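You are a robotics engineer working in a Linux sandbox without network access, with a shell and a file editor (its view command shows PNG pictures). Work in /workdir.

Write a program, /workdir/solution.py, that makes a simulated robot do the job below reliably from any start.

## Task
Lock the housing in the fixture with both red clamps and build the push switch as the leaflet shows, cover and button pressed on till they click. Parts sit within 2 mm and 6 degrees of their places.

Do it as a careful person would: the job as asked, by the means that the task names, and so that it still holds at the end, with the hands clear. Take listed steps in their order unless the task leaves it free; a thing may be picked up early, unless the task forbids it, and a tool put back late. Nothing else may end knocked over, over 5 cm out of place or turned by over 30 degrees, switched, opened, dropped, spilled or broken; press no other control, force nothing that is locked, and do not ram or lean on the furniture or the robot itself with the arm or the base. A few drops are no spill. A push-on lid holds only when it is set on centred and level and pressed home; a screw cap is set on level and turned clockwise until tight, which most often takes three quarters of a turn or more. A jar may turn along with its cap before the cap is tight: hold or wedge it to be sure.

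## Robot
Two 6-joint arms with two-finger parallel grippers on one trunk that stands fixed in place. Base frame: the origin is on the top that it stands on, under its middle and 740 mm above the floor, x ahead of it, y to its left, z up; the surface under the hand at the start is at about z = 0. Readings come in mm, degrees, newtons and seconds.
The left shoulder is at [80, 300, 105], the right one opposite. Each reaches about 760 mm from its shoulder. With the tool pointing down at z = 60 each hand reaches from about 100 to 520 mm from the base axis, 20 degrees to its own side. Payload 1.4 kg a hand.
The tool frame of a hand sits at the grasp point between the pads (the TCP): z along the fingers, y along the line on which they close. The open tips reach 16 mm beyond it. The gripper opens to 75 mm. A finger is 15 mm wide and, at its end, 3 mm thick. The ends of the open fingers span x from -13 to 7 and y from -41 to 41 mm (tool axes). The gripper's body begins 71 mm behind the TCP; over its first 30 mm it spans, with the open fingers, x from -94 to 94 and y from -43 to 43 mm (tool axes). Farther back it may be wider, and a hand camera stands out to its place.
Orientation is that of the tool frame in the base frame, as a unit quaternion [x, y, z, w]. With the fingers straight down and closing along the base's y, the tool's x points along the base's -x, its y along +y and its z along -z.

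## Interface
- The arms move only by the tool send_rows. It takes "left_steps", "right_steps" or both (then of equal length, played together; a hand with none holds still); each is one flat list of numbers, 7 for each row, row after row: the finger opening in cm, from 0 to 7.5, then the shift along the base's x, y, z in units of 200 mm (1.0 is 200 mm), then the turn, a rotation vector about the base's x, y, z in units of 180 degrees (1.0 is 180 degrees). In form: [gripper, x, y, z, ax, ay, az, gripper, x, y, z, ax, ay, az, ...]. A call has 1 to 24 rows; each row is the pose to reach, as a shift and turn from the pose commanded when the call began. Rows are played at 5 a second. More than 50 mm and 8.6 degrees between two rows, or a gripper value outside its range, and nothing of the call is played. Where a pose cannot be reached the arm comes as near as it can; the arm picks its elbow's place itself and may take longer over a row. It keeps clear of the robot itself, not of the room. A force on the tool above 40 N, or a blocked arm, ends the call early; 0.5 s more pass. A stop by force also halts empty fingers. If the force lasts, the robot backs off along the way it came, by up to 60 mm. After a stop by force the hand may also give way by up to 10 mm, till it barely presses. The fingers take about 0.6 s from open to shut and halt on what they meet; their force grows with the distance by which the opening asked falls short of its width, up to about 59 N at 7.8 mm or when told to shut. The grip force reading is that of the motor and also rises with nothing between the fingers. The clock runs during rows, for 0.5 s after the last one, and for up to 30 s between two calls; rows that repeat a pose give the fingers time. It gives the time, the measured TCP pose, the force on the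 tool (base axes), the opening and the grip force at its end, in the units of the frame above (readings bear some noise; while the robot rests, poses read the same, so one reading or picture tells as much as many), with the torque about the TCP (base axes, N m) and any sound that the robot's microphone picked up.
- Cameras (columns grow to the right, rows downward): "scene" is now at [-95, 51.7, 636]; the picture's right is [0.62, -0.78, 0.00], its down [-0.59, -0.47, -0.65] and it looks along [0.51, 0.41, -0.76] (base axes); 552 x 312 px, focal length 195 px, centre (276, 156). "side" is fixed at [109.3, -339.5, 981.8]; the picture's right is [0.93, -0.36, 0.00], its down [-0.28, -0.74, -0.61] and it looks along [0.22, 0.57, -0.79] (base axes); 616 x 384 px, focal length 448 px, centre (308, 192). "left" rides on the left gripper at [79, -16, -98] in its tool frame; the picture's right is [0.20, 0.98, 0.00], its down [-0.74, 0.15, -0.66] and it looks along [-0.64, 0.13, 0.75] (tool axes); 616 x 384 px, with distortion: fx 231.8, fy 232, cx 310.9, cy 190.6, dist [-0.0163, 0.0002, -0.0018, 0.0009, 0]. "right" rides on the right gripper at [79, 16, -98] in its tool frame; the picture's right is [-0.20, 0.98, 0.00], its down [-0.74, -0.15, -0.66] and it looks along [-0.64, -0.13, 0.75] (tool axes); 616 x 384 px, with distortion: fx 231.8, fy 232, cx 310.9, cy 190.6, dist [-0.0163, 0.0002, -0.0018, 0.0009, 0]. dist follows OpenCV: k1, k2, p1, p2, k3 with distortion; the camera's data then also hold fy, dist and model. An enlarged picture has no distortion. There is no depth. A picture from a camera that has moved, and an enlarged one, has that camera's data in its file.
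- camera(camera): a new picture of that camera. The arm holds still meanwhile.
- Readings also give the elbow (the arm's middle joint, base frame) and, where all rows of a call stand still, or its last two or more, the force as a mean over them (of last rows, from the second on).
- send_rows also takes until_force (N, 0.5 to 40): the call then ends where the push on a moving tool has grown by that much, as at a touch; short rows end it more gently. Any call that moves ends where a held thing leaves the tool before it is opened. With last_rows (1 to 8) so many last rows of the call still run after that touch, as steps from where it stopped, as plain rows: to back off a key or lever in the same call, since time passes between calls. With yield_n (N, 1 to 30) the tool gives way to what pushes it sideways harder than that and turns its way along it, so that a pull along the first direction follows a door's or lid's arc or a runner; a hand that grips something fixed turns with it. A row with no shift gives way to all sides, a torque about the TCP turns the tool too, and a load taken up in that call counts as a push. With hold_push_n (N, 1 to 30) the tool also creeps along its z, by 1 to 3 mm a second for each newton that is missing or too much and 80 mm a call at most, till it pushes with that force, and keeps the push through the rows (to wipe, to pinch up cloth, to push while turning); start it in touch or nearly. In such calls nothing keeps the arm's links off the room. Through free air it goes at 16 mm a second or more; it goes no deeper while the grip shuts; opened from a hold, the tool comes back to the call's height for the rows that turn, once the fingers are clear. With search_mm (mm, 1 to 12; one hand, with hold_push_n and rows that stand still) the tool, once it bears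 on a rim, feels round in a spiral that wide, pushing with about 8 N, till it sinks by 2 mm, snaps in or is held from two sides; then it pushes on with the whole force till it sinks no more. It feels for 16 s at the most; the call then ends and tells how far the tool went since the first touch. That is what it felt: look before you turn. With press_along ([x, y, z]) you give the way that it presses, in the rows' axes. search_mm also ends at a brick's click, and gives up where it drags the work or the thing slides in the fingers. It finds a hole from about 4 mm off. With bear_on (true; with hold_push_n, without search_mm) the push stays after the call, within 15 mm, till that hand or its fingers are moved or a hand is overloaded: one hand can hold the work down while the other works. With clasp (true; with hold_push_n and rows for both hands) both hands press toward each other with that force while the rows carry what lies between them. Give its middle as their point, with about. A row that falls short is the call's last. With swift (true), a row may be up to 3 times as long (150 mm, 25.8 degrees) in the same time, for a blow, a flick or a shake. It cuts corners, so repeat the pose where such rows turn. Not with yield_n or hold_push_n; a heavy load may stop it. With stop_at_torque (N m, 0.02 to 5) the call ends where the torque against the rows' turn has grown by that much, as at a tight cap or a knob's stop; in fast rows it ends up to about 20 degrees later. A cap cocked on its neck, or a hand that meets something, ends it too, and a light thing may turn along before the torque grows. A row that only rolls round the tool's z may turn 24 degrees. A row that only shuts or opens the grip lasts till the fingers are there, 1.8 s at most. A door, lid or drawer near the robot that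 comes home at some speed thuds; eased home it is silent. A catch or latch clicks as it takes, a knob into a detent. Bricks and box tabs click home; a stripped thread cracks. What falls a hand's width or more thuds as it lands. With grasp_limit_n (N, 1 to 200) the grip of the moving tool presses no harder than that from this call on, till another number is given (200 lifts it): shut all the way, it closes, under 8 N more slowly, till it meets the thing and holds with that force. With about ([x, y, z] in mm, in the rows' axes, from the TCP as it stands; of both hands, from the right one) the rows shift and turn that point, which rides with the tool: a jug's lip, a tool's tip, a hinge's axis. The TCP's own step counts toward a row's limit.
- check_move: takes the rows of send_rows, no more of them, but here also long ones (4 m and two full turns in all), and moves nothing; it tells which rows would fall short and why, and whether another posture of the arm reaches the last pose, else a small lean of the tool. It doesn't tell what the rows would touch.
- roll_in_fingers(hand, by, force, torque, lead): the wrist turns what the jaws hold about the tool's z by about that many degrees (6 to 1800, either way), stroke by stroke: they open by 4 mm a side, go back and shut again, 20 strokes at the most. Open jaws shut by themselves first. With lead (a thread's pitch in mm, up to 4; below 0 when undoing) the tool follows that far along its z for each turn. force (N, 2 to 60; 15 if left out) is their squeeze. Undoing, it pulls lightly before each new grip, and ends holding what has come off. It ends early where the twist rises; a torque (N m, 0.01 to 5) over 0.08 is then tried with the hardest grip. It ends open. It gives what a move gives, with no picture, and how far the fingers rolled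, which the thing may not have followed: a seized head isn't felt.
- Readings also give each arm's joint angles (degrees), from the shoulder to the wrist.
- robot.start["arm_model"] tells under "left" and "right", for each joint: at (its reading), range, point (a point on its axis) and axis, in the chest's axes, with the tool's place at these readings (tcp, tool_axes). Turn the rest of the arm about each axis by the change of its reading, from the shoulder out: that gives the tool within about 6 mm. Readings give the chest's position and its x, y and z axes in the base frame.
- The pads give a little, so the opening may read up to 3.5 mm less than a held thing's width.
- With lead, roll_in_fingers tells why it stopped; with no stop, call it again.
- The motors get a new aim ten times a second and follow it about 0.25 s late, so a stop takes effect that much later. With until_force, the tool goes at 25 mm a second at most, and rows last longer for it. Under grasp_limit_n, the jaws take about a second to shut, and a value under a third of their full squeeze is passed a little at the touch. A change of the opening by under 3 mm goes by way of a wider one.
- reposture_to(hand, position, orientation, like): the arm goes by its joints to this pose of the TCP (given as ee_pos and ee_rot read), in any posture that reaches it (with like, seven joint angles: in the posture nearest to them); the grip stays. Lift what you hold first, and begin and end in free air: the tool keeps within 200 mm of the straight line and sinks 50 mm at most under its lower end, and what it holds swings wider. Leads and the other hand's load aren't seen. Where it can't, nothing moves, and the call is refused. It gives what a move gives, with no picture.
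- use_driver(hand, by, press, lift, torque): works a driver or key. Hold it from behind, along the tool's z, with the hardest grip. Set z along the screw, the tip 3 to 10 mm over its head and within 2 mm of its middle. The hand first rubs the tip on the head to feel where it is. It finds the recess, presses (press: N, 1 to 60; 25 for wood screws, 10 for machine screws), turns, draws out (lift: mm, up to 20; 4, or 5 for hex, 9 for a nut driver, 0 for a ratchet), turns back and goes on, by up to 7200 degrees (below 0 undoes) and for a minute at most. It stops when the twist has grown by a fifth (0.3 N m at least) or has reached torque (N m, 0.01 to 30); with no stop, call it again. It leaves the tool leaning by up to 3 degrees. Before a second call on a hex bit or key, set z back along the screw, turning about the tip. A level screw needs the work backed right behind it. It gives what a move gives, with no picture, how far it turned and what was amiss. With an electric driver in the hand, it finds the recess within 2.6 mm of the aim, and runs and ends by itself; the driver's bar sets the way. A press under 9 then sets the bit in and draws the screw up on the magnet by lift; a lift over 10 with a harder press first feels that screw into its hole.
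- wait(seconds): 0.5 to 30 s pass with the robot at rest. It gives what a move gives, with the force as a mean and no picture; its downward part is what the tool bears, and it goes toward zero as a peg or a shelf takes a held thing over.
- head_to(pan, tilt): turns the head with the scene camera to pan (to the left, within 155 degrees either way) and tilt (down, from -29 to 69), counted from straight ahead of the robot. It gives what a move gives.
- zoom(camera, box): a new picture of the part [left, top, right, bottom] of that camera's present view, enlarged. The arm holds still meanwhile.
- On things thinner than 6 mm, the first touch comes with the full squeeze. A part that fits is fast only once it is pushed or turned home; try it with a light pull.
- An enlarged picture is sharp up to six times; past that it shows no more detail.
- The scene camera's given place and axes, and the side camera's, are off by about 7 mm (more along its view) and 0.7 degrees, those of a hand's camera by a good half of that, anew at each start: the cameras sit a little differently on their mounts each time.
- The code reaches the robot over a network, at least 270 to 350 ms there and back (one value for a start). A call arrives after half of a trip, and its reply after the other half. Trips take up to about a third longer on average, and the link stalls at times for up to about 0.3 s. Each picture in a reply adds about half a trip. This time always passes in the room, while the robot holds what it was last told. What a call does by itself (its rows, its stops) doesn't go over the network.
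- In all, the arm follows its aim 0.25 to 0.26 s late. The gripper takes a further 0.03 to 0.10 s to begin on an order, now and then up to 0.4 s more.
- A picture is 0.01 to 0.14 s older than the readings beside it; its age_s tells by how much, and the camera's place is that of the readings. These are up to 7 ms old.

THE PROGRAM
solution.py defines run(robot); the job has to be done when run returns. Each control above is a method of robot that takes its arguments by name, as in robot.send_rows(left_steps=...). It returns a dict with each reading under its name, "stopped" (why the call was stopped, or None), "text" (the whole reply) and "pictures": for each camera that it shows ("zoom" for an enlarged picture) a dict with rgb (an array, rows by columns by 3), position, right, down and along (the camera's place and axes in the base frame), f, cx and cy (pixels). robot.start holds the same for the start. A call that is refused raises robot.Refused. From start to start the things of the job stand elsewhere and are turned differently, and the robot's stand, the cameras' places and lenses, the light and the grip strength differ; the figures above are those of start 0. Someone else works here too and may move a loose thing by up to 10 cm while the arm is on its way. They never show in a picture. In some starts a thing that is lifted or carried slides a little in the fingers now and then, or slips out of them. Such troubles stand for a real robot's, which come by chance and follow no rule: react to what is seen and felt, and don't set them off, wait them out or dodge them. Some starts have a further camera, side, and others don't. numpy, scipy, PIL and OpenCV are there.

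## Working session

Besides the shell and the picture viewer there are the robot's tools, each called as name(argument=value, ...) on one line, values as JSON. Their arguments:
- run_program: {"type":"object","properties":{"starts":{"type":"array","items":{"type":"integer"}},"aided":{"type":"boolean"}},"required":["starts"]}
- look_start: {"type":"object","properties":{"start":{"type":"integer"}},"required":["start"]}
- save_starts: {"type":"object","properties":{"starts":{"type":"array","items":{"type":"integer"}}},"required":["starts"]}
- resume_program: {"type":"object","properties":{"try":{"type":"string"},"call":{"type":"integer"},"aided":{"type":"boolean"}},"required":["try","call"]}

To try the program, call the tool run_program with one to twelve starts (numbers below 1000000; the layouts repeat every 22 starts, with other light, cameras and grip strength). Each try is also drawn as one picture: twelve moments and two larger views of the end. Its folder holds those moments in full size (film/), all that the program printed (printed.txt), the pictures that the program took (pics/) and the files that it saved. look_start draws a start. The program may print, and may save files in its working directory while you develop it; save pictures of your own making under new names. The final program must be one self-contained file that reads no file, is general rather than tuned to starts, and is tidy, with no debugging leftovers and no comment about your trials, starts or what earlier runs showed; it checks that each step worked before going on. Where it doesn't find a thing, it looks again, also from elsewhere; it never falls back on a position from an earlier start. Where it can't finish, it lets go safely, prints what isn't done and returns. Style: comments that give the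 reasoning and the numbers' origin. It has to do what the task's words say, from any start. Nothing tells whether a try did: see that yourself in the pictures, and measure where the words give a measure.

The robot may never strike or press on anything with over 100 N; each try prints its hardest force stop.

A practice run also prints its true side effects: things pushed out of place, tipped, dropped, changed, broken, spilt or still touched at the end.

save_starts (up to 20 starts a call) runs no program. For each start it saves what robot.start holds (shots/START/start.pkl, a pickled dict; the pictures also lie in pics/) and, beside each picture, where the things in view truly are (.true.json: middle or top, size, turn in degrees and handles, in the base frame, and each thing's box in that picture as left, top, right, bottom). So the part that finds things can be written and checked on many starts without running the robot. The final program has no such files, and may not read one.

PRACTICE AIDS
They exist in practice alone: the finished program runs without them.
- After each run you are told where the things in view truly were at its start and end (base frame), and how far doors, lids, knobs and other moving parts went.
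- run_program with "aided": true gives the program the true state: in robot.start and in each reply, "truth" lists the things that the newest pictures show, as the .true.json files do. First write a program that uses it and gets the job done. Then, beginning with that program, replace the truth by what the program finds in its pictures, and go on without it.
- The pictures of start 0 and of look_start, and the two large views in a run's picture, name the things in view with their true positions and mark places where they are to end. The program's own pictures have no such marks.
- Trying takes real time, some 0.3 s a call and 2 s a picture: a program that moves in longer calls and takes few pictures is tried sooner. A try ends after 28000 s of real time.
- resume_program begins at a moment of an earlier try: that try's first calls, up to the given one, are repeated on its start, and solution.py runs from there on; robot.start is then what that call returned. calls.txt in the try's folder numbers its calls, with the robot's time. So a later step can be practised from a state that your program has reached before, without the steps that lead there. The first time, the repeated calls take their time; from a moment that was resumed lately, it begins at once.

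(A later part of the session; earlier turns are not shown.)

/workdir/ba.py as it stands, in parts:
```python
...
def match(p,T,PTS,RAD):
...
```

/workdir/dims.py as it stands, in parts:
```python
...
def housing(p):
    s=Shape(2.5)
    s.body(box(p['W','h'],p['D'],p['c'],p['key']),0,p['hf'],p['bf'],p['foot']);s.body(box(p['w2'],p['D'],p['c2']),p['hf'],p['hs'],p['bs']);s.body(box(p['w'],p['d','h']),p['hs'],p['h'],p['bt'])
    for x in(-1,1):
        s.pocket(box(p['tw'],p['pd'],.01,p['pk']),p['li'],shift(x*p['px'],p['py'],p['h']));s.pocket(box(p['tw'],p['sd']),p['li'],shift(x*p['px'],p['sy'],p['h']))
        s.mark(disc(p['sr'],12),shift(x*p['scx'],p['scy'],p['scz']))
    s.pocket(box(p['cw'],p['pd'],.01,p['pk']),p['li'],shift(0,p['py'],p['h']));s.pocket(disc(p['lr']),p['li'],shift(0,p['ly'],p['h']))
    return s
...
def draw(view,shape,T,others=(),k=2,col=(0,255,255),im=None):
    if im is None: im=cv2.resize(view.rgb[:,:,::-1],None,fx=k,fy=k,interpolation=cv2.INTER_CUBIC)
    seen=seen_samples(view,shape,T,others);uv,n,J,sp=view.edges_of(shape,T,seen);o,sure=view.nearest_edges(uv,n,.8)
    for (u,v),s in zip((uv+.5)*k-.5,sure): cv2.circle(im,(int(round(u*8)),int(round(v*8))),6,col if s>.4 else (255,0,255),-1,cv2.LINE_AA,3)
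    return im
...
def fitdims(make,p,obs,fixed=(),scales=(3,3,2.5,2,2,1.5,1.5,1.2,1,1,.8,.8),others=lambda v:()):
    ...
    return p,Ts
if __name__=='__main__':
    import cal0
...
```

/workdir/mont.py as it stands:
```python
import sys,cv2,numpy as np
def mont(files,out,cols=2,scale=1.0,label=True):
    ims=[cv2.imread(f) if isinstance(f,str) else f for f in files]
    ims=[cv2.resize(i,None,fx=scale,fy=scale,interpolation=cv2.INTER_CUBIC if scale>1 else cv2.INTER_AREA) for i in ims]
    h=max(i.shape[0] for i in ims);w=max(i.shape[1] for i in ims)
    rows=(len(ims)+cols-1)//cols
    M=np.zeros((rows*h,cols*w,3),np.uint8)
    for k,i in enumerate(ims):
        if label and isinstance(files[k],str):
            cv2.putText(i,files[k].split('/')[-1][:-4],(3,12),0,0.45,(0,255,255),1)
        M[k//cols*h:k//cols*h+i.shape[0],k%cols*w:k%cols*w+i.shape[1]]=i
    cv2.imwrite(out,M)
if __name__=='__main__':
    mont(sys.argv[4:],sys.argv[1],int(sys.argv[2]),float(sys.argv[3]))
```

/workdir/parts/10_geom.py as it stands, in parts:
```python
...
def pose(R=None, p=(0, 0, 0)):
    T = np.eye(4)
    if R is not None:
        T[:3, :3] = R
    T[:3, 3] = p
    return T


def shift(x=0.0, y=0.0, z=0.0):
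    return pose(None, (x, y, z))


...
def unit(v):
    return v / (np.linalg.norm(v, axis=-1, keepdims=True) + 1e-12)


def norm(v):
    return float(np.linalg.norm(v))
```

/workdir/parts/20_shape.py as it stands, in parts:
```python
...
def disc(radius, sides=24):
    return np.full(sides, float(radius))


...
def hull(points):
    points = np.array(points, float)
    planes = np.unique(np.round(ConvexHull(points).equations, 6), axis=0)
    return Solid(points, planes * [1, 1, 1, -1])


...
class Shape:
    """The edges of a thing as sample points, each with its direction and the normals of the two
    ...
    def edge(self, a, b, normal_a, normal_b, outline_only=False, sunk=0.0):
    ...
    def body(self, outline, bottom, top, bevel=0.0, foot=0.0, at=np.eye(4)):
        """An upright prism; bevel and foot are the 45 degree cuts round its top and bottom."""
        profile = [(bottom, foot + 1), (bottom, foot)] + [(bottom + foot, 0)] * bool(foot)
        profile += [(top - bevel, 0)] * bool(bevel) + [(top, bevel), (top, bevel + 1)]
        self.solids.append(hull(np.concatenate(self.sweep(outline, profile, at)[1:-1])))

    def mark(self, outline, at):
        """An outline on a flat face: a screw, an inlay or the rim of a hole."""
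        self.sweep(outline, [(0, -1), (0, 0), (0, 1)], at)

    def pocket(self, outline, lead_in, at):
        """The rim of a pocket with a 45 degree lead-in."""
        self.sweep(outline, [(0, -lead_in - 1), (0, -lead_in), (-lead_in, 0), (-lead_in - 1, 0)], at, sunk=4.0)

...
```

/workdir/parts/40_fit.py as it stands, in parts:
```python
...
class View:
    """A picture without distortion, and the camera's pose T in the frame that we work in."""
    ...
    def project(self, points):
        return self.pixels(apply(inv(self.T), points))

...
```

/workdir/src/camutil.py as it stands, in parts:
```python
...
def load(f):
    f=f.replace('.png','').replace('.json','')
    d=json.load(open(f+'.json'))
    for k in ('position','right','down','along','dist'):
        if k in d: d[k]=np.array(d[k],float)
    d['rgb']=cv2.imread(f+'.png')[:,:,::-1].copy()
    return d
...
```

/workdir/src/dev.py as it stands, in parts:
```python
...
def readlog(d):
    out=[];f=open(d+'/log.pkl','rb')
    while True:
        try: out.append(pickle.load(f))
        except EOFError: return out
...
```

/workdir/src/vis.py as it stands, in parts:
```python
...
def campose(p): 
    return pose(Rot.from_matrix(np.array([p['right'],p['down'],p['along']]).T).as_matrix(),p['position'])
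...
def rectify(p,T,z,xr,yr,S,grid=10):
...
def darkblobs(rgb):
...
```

View /workdir/v/a.png

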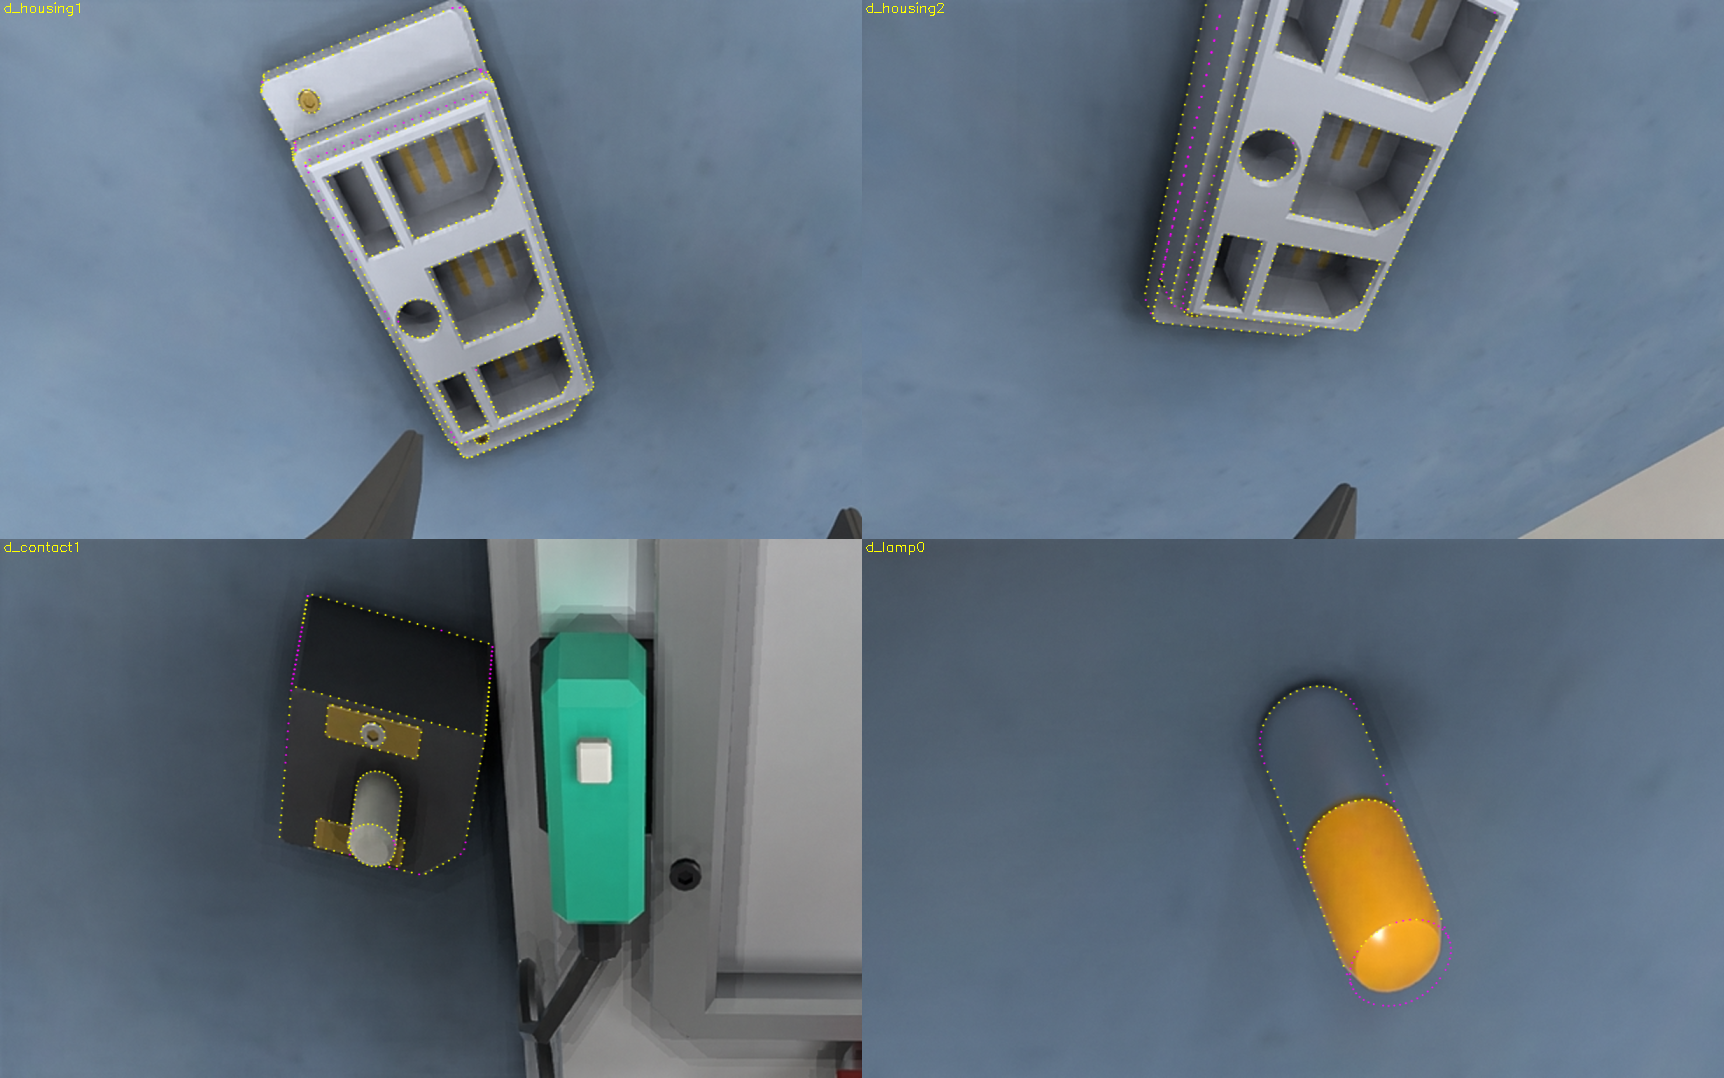

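```bash
cd /workdir; sed -i "s/p\['W','h'\]/p['W']/; s/p\['d','h'\]/p['d']/" dims.py; python3 dims.py housing | grep =; cat > t1.py <<'E'
from ba import *
L=readlog('runs/007_start0');pics=[r['pictures']['zoom'] for n,k,r in L if n=='zoom']
F=pose(Rz(-135),(385.5,208.5,0))
P=np.array([(x,y,66.5) for x in(-45.3,0,45.3) for y in(-33.75,33.75)]+[(x,y,59.75) for x in(-92.7,92.7) for y in(-40.35,40.35)]);RAD=np.array([2.2]*6+[4]*4)
obs=[(p,match(p,inv(campose(p))@F,P,RAD)) for p in pics];obs=[(p,o[0]) for p,o in obs if len(o[1])>=7];pickle.dump(obs,open('v/fixobs.pkl','wb'))
for i,(p,T) in enumerate(obs): print(i,inv(T)[:3,3],end='; ')
E
python3 t1.py
```

```text
W=132.00 foot=0.46(0.22) D=56.15 c=2.09 key=12.14 hf=8.55(0.23) bf=1.00 w2=103.96 c2=2.04 hs=15.55(0.22) bs=-0.00 w=98.04 d=50.25 h=22.00 bt=2.24(0.23) tw=22.89 pd=29.73 pk=6.24 li=2.03(0.22) px=33.97 py=-6.91 sd=9.84 sy=16.99 sr=2.68 scx=58.94 scy=18.10 scz=8.40(0.23) cw=26.92 lr=6.35 ly=16.98 [0.72 0.86 0.77 0.88 0.72 0.74]
0 [-43.27 -37.01 269.29]; 1 [-77.07 -90.01 241.46]; 2 [-26.37 -83.51 245.38]; 3 [-45.97 -81.72 272.03]; 4 [  27.57 -104.18  266.46]; 5 [ -30.14 -120.25  270.2 ]; 6 [-48.81 -77.09 258.78]; 7 [ -43.38 -159.24  234.06]; 8 [  27.87 -179.47  249.44]; 9 [ 47.19 -83.81 248.54]; 10 [  -0.96 -160.69  200.33]; 11 [122.86 -96.48 237.23]; 12 [ 67.63 -42.16 242.31]; 13 [ 112.85 -102.19  203.89]; 14 [  44.43 -139.14  227.8 ]; 15 [ 78.92 -16.23 250.24]; 16 [149.57   0.27 228.94]; 17 [110.61 -23.7  243.82]; 18 [ 86.64 -24.07 240.5 ]; 19 [ 74.83 -10.14 255.18]; 20 [141.04 -19.84 239.88]; 21 [ 91.17 -16.55 277.37]; 22 [ 94.9   -7.14 261.97]; 23 [127.9   25.09 229.35]; 24 [ 88.53  16.75 265.68]; 25 [ 57.76 -38.9  309.66]; 26 [100.86   5.03 284.04]; 
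```

```bash
cd /workdir; cat > t1.py <<'E'
from ba import *
obs=pickle.load(open('v/fixobs.pkl','rb'))
def R(i,z,xr,yr,S): return rectify(obs[i][0],obs[i][1],z,xr,yr,S)
a=R(25,59,(-160,140),(-75,75),5.4)
b=R(8,10,(-160,140),(-75,75),2.7);c=R(24,10,(-160,140),(-75,75),2.7)
cv2.imwrite('v/a.png',np.vstack([a[:,:1620],np.hstack([b[:,:810],c[:,:810]])]))
E
rm -f v/a.png; python3 t1.py
```

```text
(no output)
```

View /workdir/v/a.png

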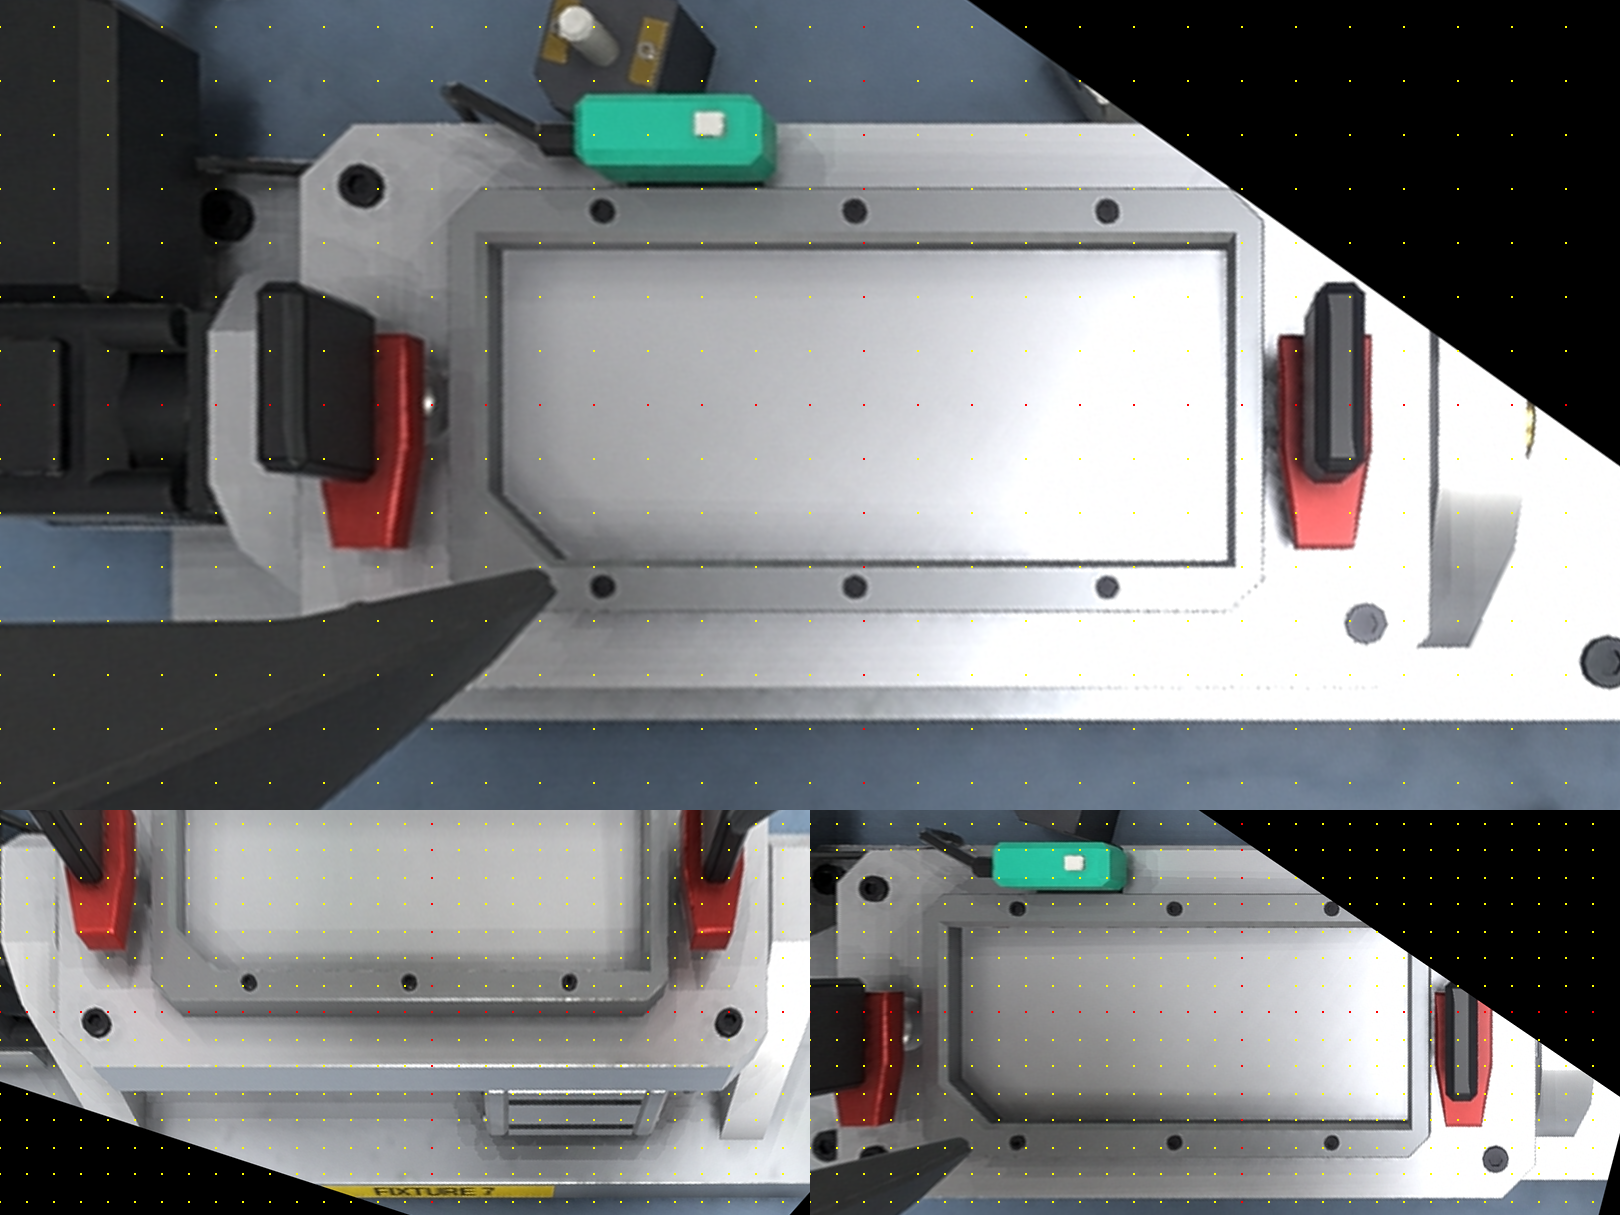

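```bash
cd /workdir; cat > dimsfix.py <<'E'
from dims import *
import pickle
def fixture(p):
    s=Shape(4.)
    s.body(box(p['bw'],p['bd'],p['bc']),0,p['bz'],.5,at=shift(p['bx']))
    s.body(box(p['pw'],p['pd'],p['pc']),p['pz0'],p['pz'],.5)
    s.body(box(p['nw'],p['nd'],p['nc']),p['pz'],p['nz'],.5)
    s.pocket(box(p['w'],p['d'],.01,p['key']),p['li'],shift(0,0,p['nz']))
    s.mark(box(p['w'],p['d'],.01,p['key']),shift(0,0,p['fz']));s.samples[-0:,13]=s.samples[-0:,13]
    for y in(-1,1):
        for x in(-1,0,1): s.mark(disc(p['r1'],12),shift(x*p['x1'],y*p['y1'],p['z1']))
        for x in(-1,1):
            s.mark(disc(p['r2'],12),shift(x*p['x2'],y*p['y2'],p['z2']));s.mark(disc(p['r3'],12),shift(p['bx']+x*p['x3'],y*p['y3'],p['z3']))
    s.body(box(p['sw'],p['sd'],2),p['sz0'],p['sz'],1.5,at=shift(p['sx'],p['sy']))
    for x in(-1,1):
        s.body(box(p['hw'],p['hd'],p['hc']),p['lz'],p['hz'],1.5,at=shift(x*p['cx'],p['hy']))
        a,b=p['lw']/2,p['lt']/2;O=[(-a,p['l1']),(-a,p['l2']),(-b,p['l3']),(b,p['l3']),(a,p['l2']),(a,p['l1'])]
        V=[np.array([x*p['cx']+u,v,p['lz']]) for u,v in O];dz=np.array([0,0,p['lz0']-p['lz']])
        for A,B in zip(V,V[1:]+V[:1]):
            n=unit(np.cross(B-A,[0,0,1]));s.edge(A,B,n,[0,0,1]);s.edge(A+dz,B+dz,n,[0,0,-1])
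        s.solids.append(hull(V+[v+dz for v in V]))
    return s
p=dict(bw=296,bd=124,bc=6,bz=12,bx=0,pw=208,pd=104,pc=10,pz0=50,pz=59,nw=148,nd=76,nc=6,nz=66,w=133,d=57.4,key=12,li=1.5,fz=59.5,r1=2.3,x1=45.3,y1=33.75,z1=66.5,r2=4,x2=92.7,y2=40.35,z2=59.75,r3=5.5,x3=136,y3=49,z3=13,
 sw=34,sd=14,sz0=62,sz=75,sx=-31,sy=44.5,hw=9,hd=30,hc=2,hz=98,hy=0,cx=83,lw=16,lt=10,l1=10,l2=-8,l3=-27,lz=74,lz0=67)
if __name__=='__main__':
    obs=[]
    for pic,T in pickle.load(open('v/fixobs.pkl','rb')):
        v=View(pic);v.T=inv(T);obs.append((v,np.eye(4)))
    # triangulate base screws
    from vis import darkblobs
    for sx in(-1,1):
      for sy in (-1,1):
        best=(0,)
        G=np.array([(sx*x,sy*y,z) for x in range(115,160) for y in range(35,65) for z in range(8,22)]);sc=np.zeros(len(G))
        for v,_ in obs:
            B=darkblobs(v.rgb);sc+=np.exp(-np.linalg.norm(v.project(G)[:,None]-B[None,:,:2],axis=2).min(1)**2/8)
        print(G[sc.argmax()],sc.max().round(1))
    pickle.dump(obs,open('v/fixviews.pkl','wb'))
    p,Ts=fitdims(fixture,p,obs,['cx','nz'],scales=(4,4,3,3,2,2,1.5,1.5,1,1,.8,.8))
    for i,((v,_),T) in enumerate(zip(obs,Ts)): cv2.imwrite(f'v/d_fix{i}.png',draw(v,fixture(p),T))
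E
time python3 dimsfix.py;  rm -f v/a.png; python3 mont.py v/a.png 2 0.7 v/d_fix10.png v/d_fix13.png v/d_fix1.png v/d_fix23.png
```

```text
[-154  -49   10] 7.0
[-148   46   18] 3.5
[153 -49  10] 6.9
[152  50  10] 2.5
bw=296.00(1.00) bd=124.00(1.00) bc=6.00(1.00) bz=8.43 bx=-0.01 pw=207.80 pd=103.84 pc=9.90 pz0=47.27 pz=58.97 nw=145.52 nd=75.98 nc=5.68 nz=66.00 w=132.82 d=56.79 key=12.17 li=1.75 fz=59.50(1.00) r1=2.13 x1=45.00 y1=33.44 z1=66.20 r2=4.05 x2=92.00 y2=39.94 z2=59.62 r3=9.88 x3=136.03 y3=51.42 z3=10.48(0.15) sw=31.96 sd=12.11 sz0=63.91 sz=76.03 sx=-30.05 sy=45.13 hw=7.61 hd=29.30 hc=1.33 hz=97.23 hy=-0.91 cx=83.00 lw=15.81 lt=9.89 l1=9.77 l2=-9.94(0.15) l3=-26.74 lz=75.34 lz0=69.31 [0.72 0.67 0.64 0.68 0.59 0.62 0.69 0.67 0.65 0.68 0.68 0.66 0.72 0.65 0.66 0.74 0.76 0.69 0.7  0.74 0.64 0.7  0.74 0.7  0.73 0.67 0.69]
real	1m20.754s
user	1m20.303s
sys	0m1.768s
```

View /workdir/v/a.png

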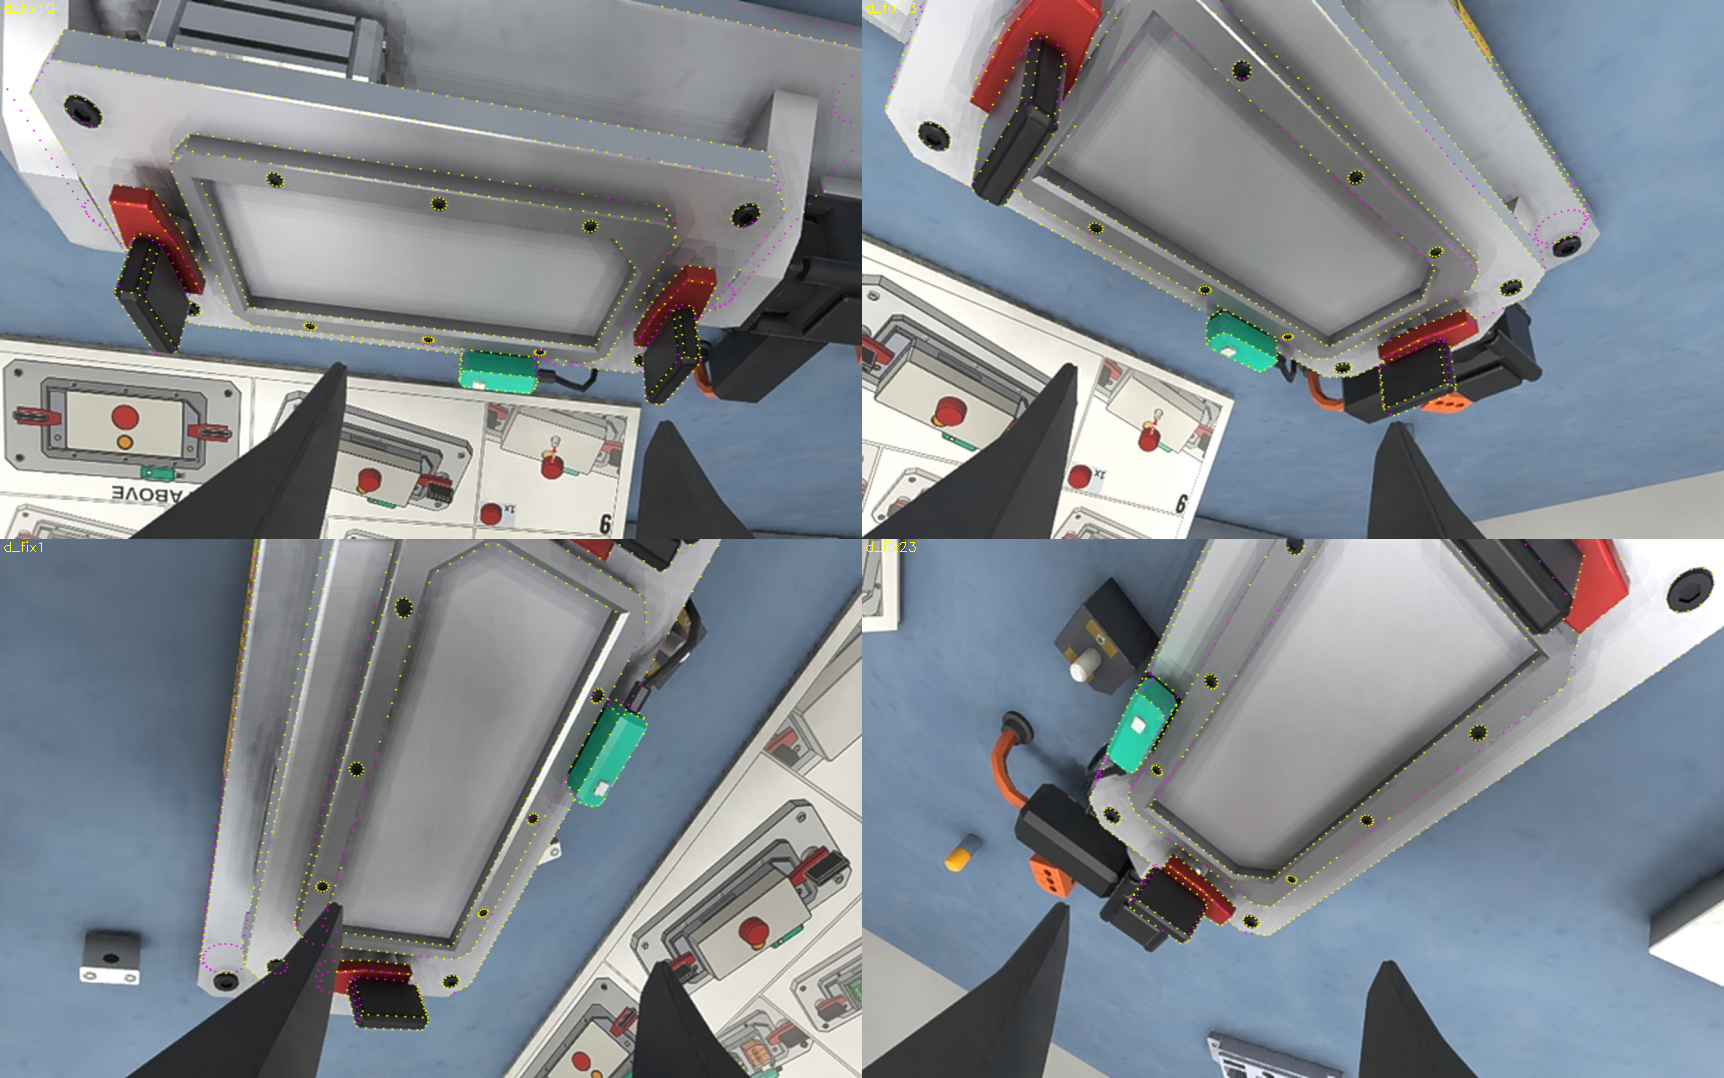

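```bash
cd /workdir && ls -la . parts src runs v
```

```text
.:
total 84
drwxr-xr-x  9 agent agent 4096 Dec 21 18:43 .
drwxr-xr-x 22 root  root  4096 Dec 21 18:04 ..
-rw-r--r--  1 agent agent 2112 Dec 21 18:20 ba.py
-rw-r--r--  1 agent agent 1899 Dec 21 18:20 ba2.py
-rw-r--r--  1 agent agent 1716 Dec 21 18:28 ba3.py
-rw-r--r--  1 agent agent 1097 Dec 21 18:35 cal0.py
-rw-r--r--  1 agent agent 5972 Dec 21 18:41 dims.py
-rw-r--r--  1 agent agent 2447 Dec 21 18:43 dimsfix.py
-rw-r--r--  1 agent agent  760 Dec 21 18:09 mont.py
drwxr-xr-x  2 agent agent 4096 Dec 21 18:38 parts
drwxr-xr-x  2 agent agent 4096 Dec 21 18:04 pics
drwxr-xr-x 10 agent agent 4096 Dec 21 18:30 runs
drwxr-xr-x 28 agent agent 4096 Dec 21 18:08 shots
-rw-r--r--  1 agent agent 2417 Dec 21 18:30 solution.py
drwxr-xr-x  3 agent agent 4096 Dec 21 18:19 src
drwxr-xr-x  3 agent agent 4096 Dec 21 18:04 start0
-rw-r--r--  1 agent agent  310 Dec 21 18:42 t1.py
-rw-r--r--  1 agent agent  639 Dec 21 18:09 tab.py
drwxr-xr-x  2 agent agent 4096 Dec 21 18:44 v

parts:
total 28
drwxr-xr-x 2 agent agent 4096 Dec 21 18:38 .
drwxr-xr-x 9 agent agent 4096 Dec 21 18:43 ..
-rw-r--r-- 1 agent agent 2248 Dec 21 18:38 10_geom.py
-rw-r--r-- 1 agent agent 5841 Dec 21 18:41 20_shape.py
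-rw-r--r-- 1 agent agent 6580 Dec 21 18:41 40_fit.py

runs:
total 40
drwxr-xr-x 10 agent agent 4096 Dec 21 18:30 .
drwxr-xr-x  9 agent agent 4096 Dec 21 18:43 ..
drwxr-xr-x  3 agent agent 4096 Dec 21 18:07 002_start1
drwxr-xr-x  4 agent agent 4096 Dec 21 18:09 004_start0
drwxr-xr-x  4 agent agent 4096 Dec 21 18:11 005_start0
drwxr-xr-x  4 agent agent 4096 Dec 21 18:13 006_start0
drwxr-xr-x  4 agent agent 4096 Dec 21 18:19 007_start0
drwxr-xr-x  4 agent agent 4096 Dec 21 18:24 008_start0
drwxr-xr-x  4 agent agent 4096 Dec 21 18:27 009_start0
drwxr-xr-x  4 agent agent 4096 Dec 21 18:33 010_start0

src:
total 32
drwxr-xr-x 3 agent agent 4096 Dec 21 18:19 .
drwxr-xr-x 9 agent agent 4096 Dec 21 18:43 ..
drwxr-xr-x 2 agent agent 4096 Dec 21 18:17 __pycache__
-rw-r--r-- 1 agent agent  462 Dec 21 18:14 camutil.py
-rw-r--r-- 1 agent agent 2471 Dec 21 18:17 dev.py
-rw-r--r-- 1 agent agent 1905 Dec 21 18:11 explore_base.py
-rw-r--r-- 1 agent agent 2048 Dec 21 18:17 kin.py
-rw-r--r-- 1 agent agent 1819 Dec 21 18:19 vis.py

v:
total 157596
drwxr-xr-x 2 agent agent     4096 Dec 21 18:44 .
drwxr-xr-x 9 agent agent     4096 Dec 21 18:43 ..
-rw-r--r-- 1 agent agent  2353357 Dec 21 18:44 a.png
-rw-r--r-- 1 agent agent   682701 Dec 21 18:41 d_button0.png
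-rw-r--r-- 1 agent agent   807595 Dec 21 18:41 d_contact0.png
-rw-r--r-- 1 agent agent   841385 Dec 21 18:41 d_contact1.png
-rw-r--r-- 1 agent agent   787961 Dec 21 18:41 d_cord0.png
-rw-r--r-- 1 agent agent   700706 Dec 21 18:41 d_cord1.png
-rw-r--r-- 1 agent agent   743876 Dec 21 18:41 d_cord2.png
-rw-r--r-- 1 agent agent   782134 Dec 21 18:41 d_cover0.png
-rw-r--r-- 1 agent agent   788003 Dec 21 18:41 d_cover1.png
-rw-r--r-- 1 agent agent   834696 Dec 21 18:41 d_cover2.png
-rw-r--r-- 1 agent agent   801905 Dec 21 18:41 d_cover3.png
-rw-r--r-- 1 agent agent  1026438 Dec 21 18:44 d_fix0.png
-rw-r--r-- 1 agent agent  1162238 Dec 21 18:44 d_fix1.png
-rw-r--r-- 1 agent agent  1086385 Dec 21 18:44 d_fix10.png
-rw-r--r-- 1 agent agent  1010486 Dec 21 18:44 d_fix11.png
-rw-r--r-- 1 agent agent  1016083 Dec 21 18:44 d_fix12.png
-rw-r--r-- 1 agent agent  1086772 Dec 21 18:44 d_fix13.png
-rw-r--r-- 1 agent agent  1179245 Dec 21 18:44 d_fix14.png
-rw-r--r-- 1 agent agent   967127 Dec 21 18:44 d_fix15.png
-rw-r--r-- 1 agent agent   979485 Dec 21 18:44 d_fix16.png
-rw-r--r-- 1 agent agent   978708 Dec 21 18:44 d_fix17.png
-rw-r--r-- 1 agent agent   948230 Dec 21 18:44 d_fix18.png
-rw-r--r-- 1 agent agent   958232 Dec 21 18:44 d_fix19.png
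-rw-r--r-- 1 agent agent  1149290 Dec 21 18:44 d_fix2.png
-rw-r--r-- 1 agent agent   976704 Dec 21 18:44 d_fix20.png
-rw-r--r-- 1 agent agent   950315 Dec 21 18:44 d_fix21.png
-rw-r--r-- 1 agent agent   968161 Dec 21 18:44 d_fix22.png
-rw-r--r-- 1 agent agent   977012 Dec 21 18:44 d_fix23.png
-rw-r--r-- 1 agent agent   977946 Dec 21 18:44 d_fix24.png
-rw-r--r-- 1 agent agent   994117 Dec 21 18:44 d_fix25.png
-rw-r--r-- 1 agent agent   961264 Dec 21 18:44 d_fix26.png
-rw-r--r-- 1 agent agent  1122535 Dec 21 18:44 d_fix3.png
-rw-r--r-- 1 agent agent  1126850 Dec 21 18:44 d_fix4.png
-rw-r--r-- 1 agent agent  1168424 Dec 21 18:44 d_fix5.png
-rw-r--r-- 1 agent agent  1045115 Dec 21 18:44 d_fix6.png
-rw-r--r-- 1 agent agent  1081374 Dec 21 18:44 d_fix7.png
-rw-r--r-- 1 agent agent  1131862 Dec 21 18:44 d_fix8.png
-rw-r--r-- 1 agent agent  1026057 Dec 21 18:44 d_fix9.png
-rw-r--r-- 1 agent agent   840066 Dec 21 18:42 d_housing0.png
-rw-r--r-- 1 agent agent   866094 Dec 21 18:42 d_housing1.png
-rw-r--r-- 1 agent agent   810152 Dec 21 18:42 d_housing2.png
-rw-r--r-- 1 agent agent   793465 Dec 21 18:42 d_housing3.png
-rw-r--r-- 1 agent agent   820803 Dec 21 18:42 d_housing4.png
-rw-r--r-- 1 agent agent   863086 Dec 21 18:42 d_housing5.png
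-rw-r--r-- 1 agent agent   671134 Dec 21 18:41 d_lamp0.png
-rw-r--r-- 1 agent agent   706454 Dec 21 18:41 d_terminal0.png
-rw-r--r-- 1 agent agent   691985 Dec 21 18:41 d_terminal1.png
-rw-r--r-- 1 agent agent   728921 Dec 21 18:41 d_terminal2.png
-rw-r--r-- 1 agent agent 19226322 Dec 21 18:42 fixobs.pkl
-rw-r--r-- 1 agent agent 96069938 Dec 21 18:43 fixviews.pkl
```

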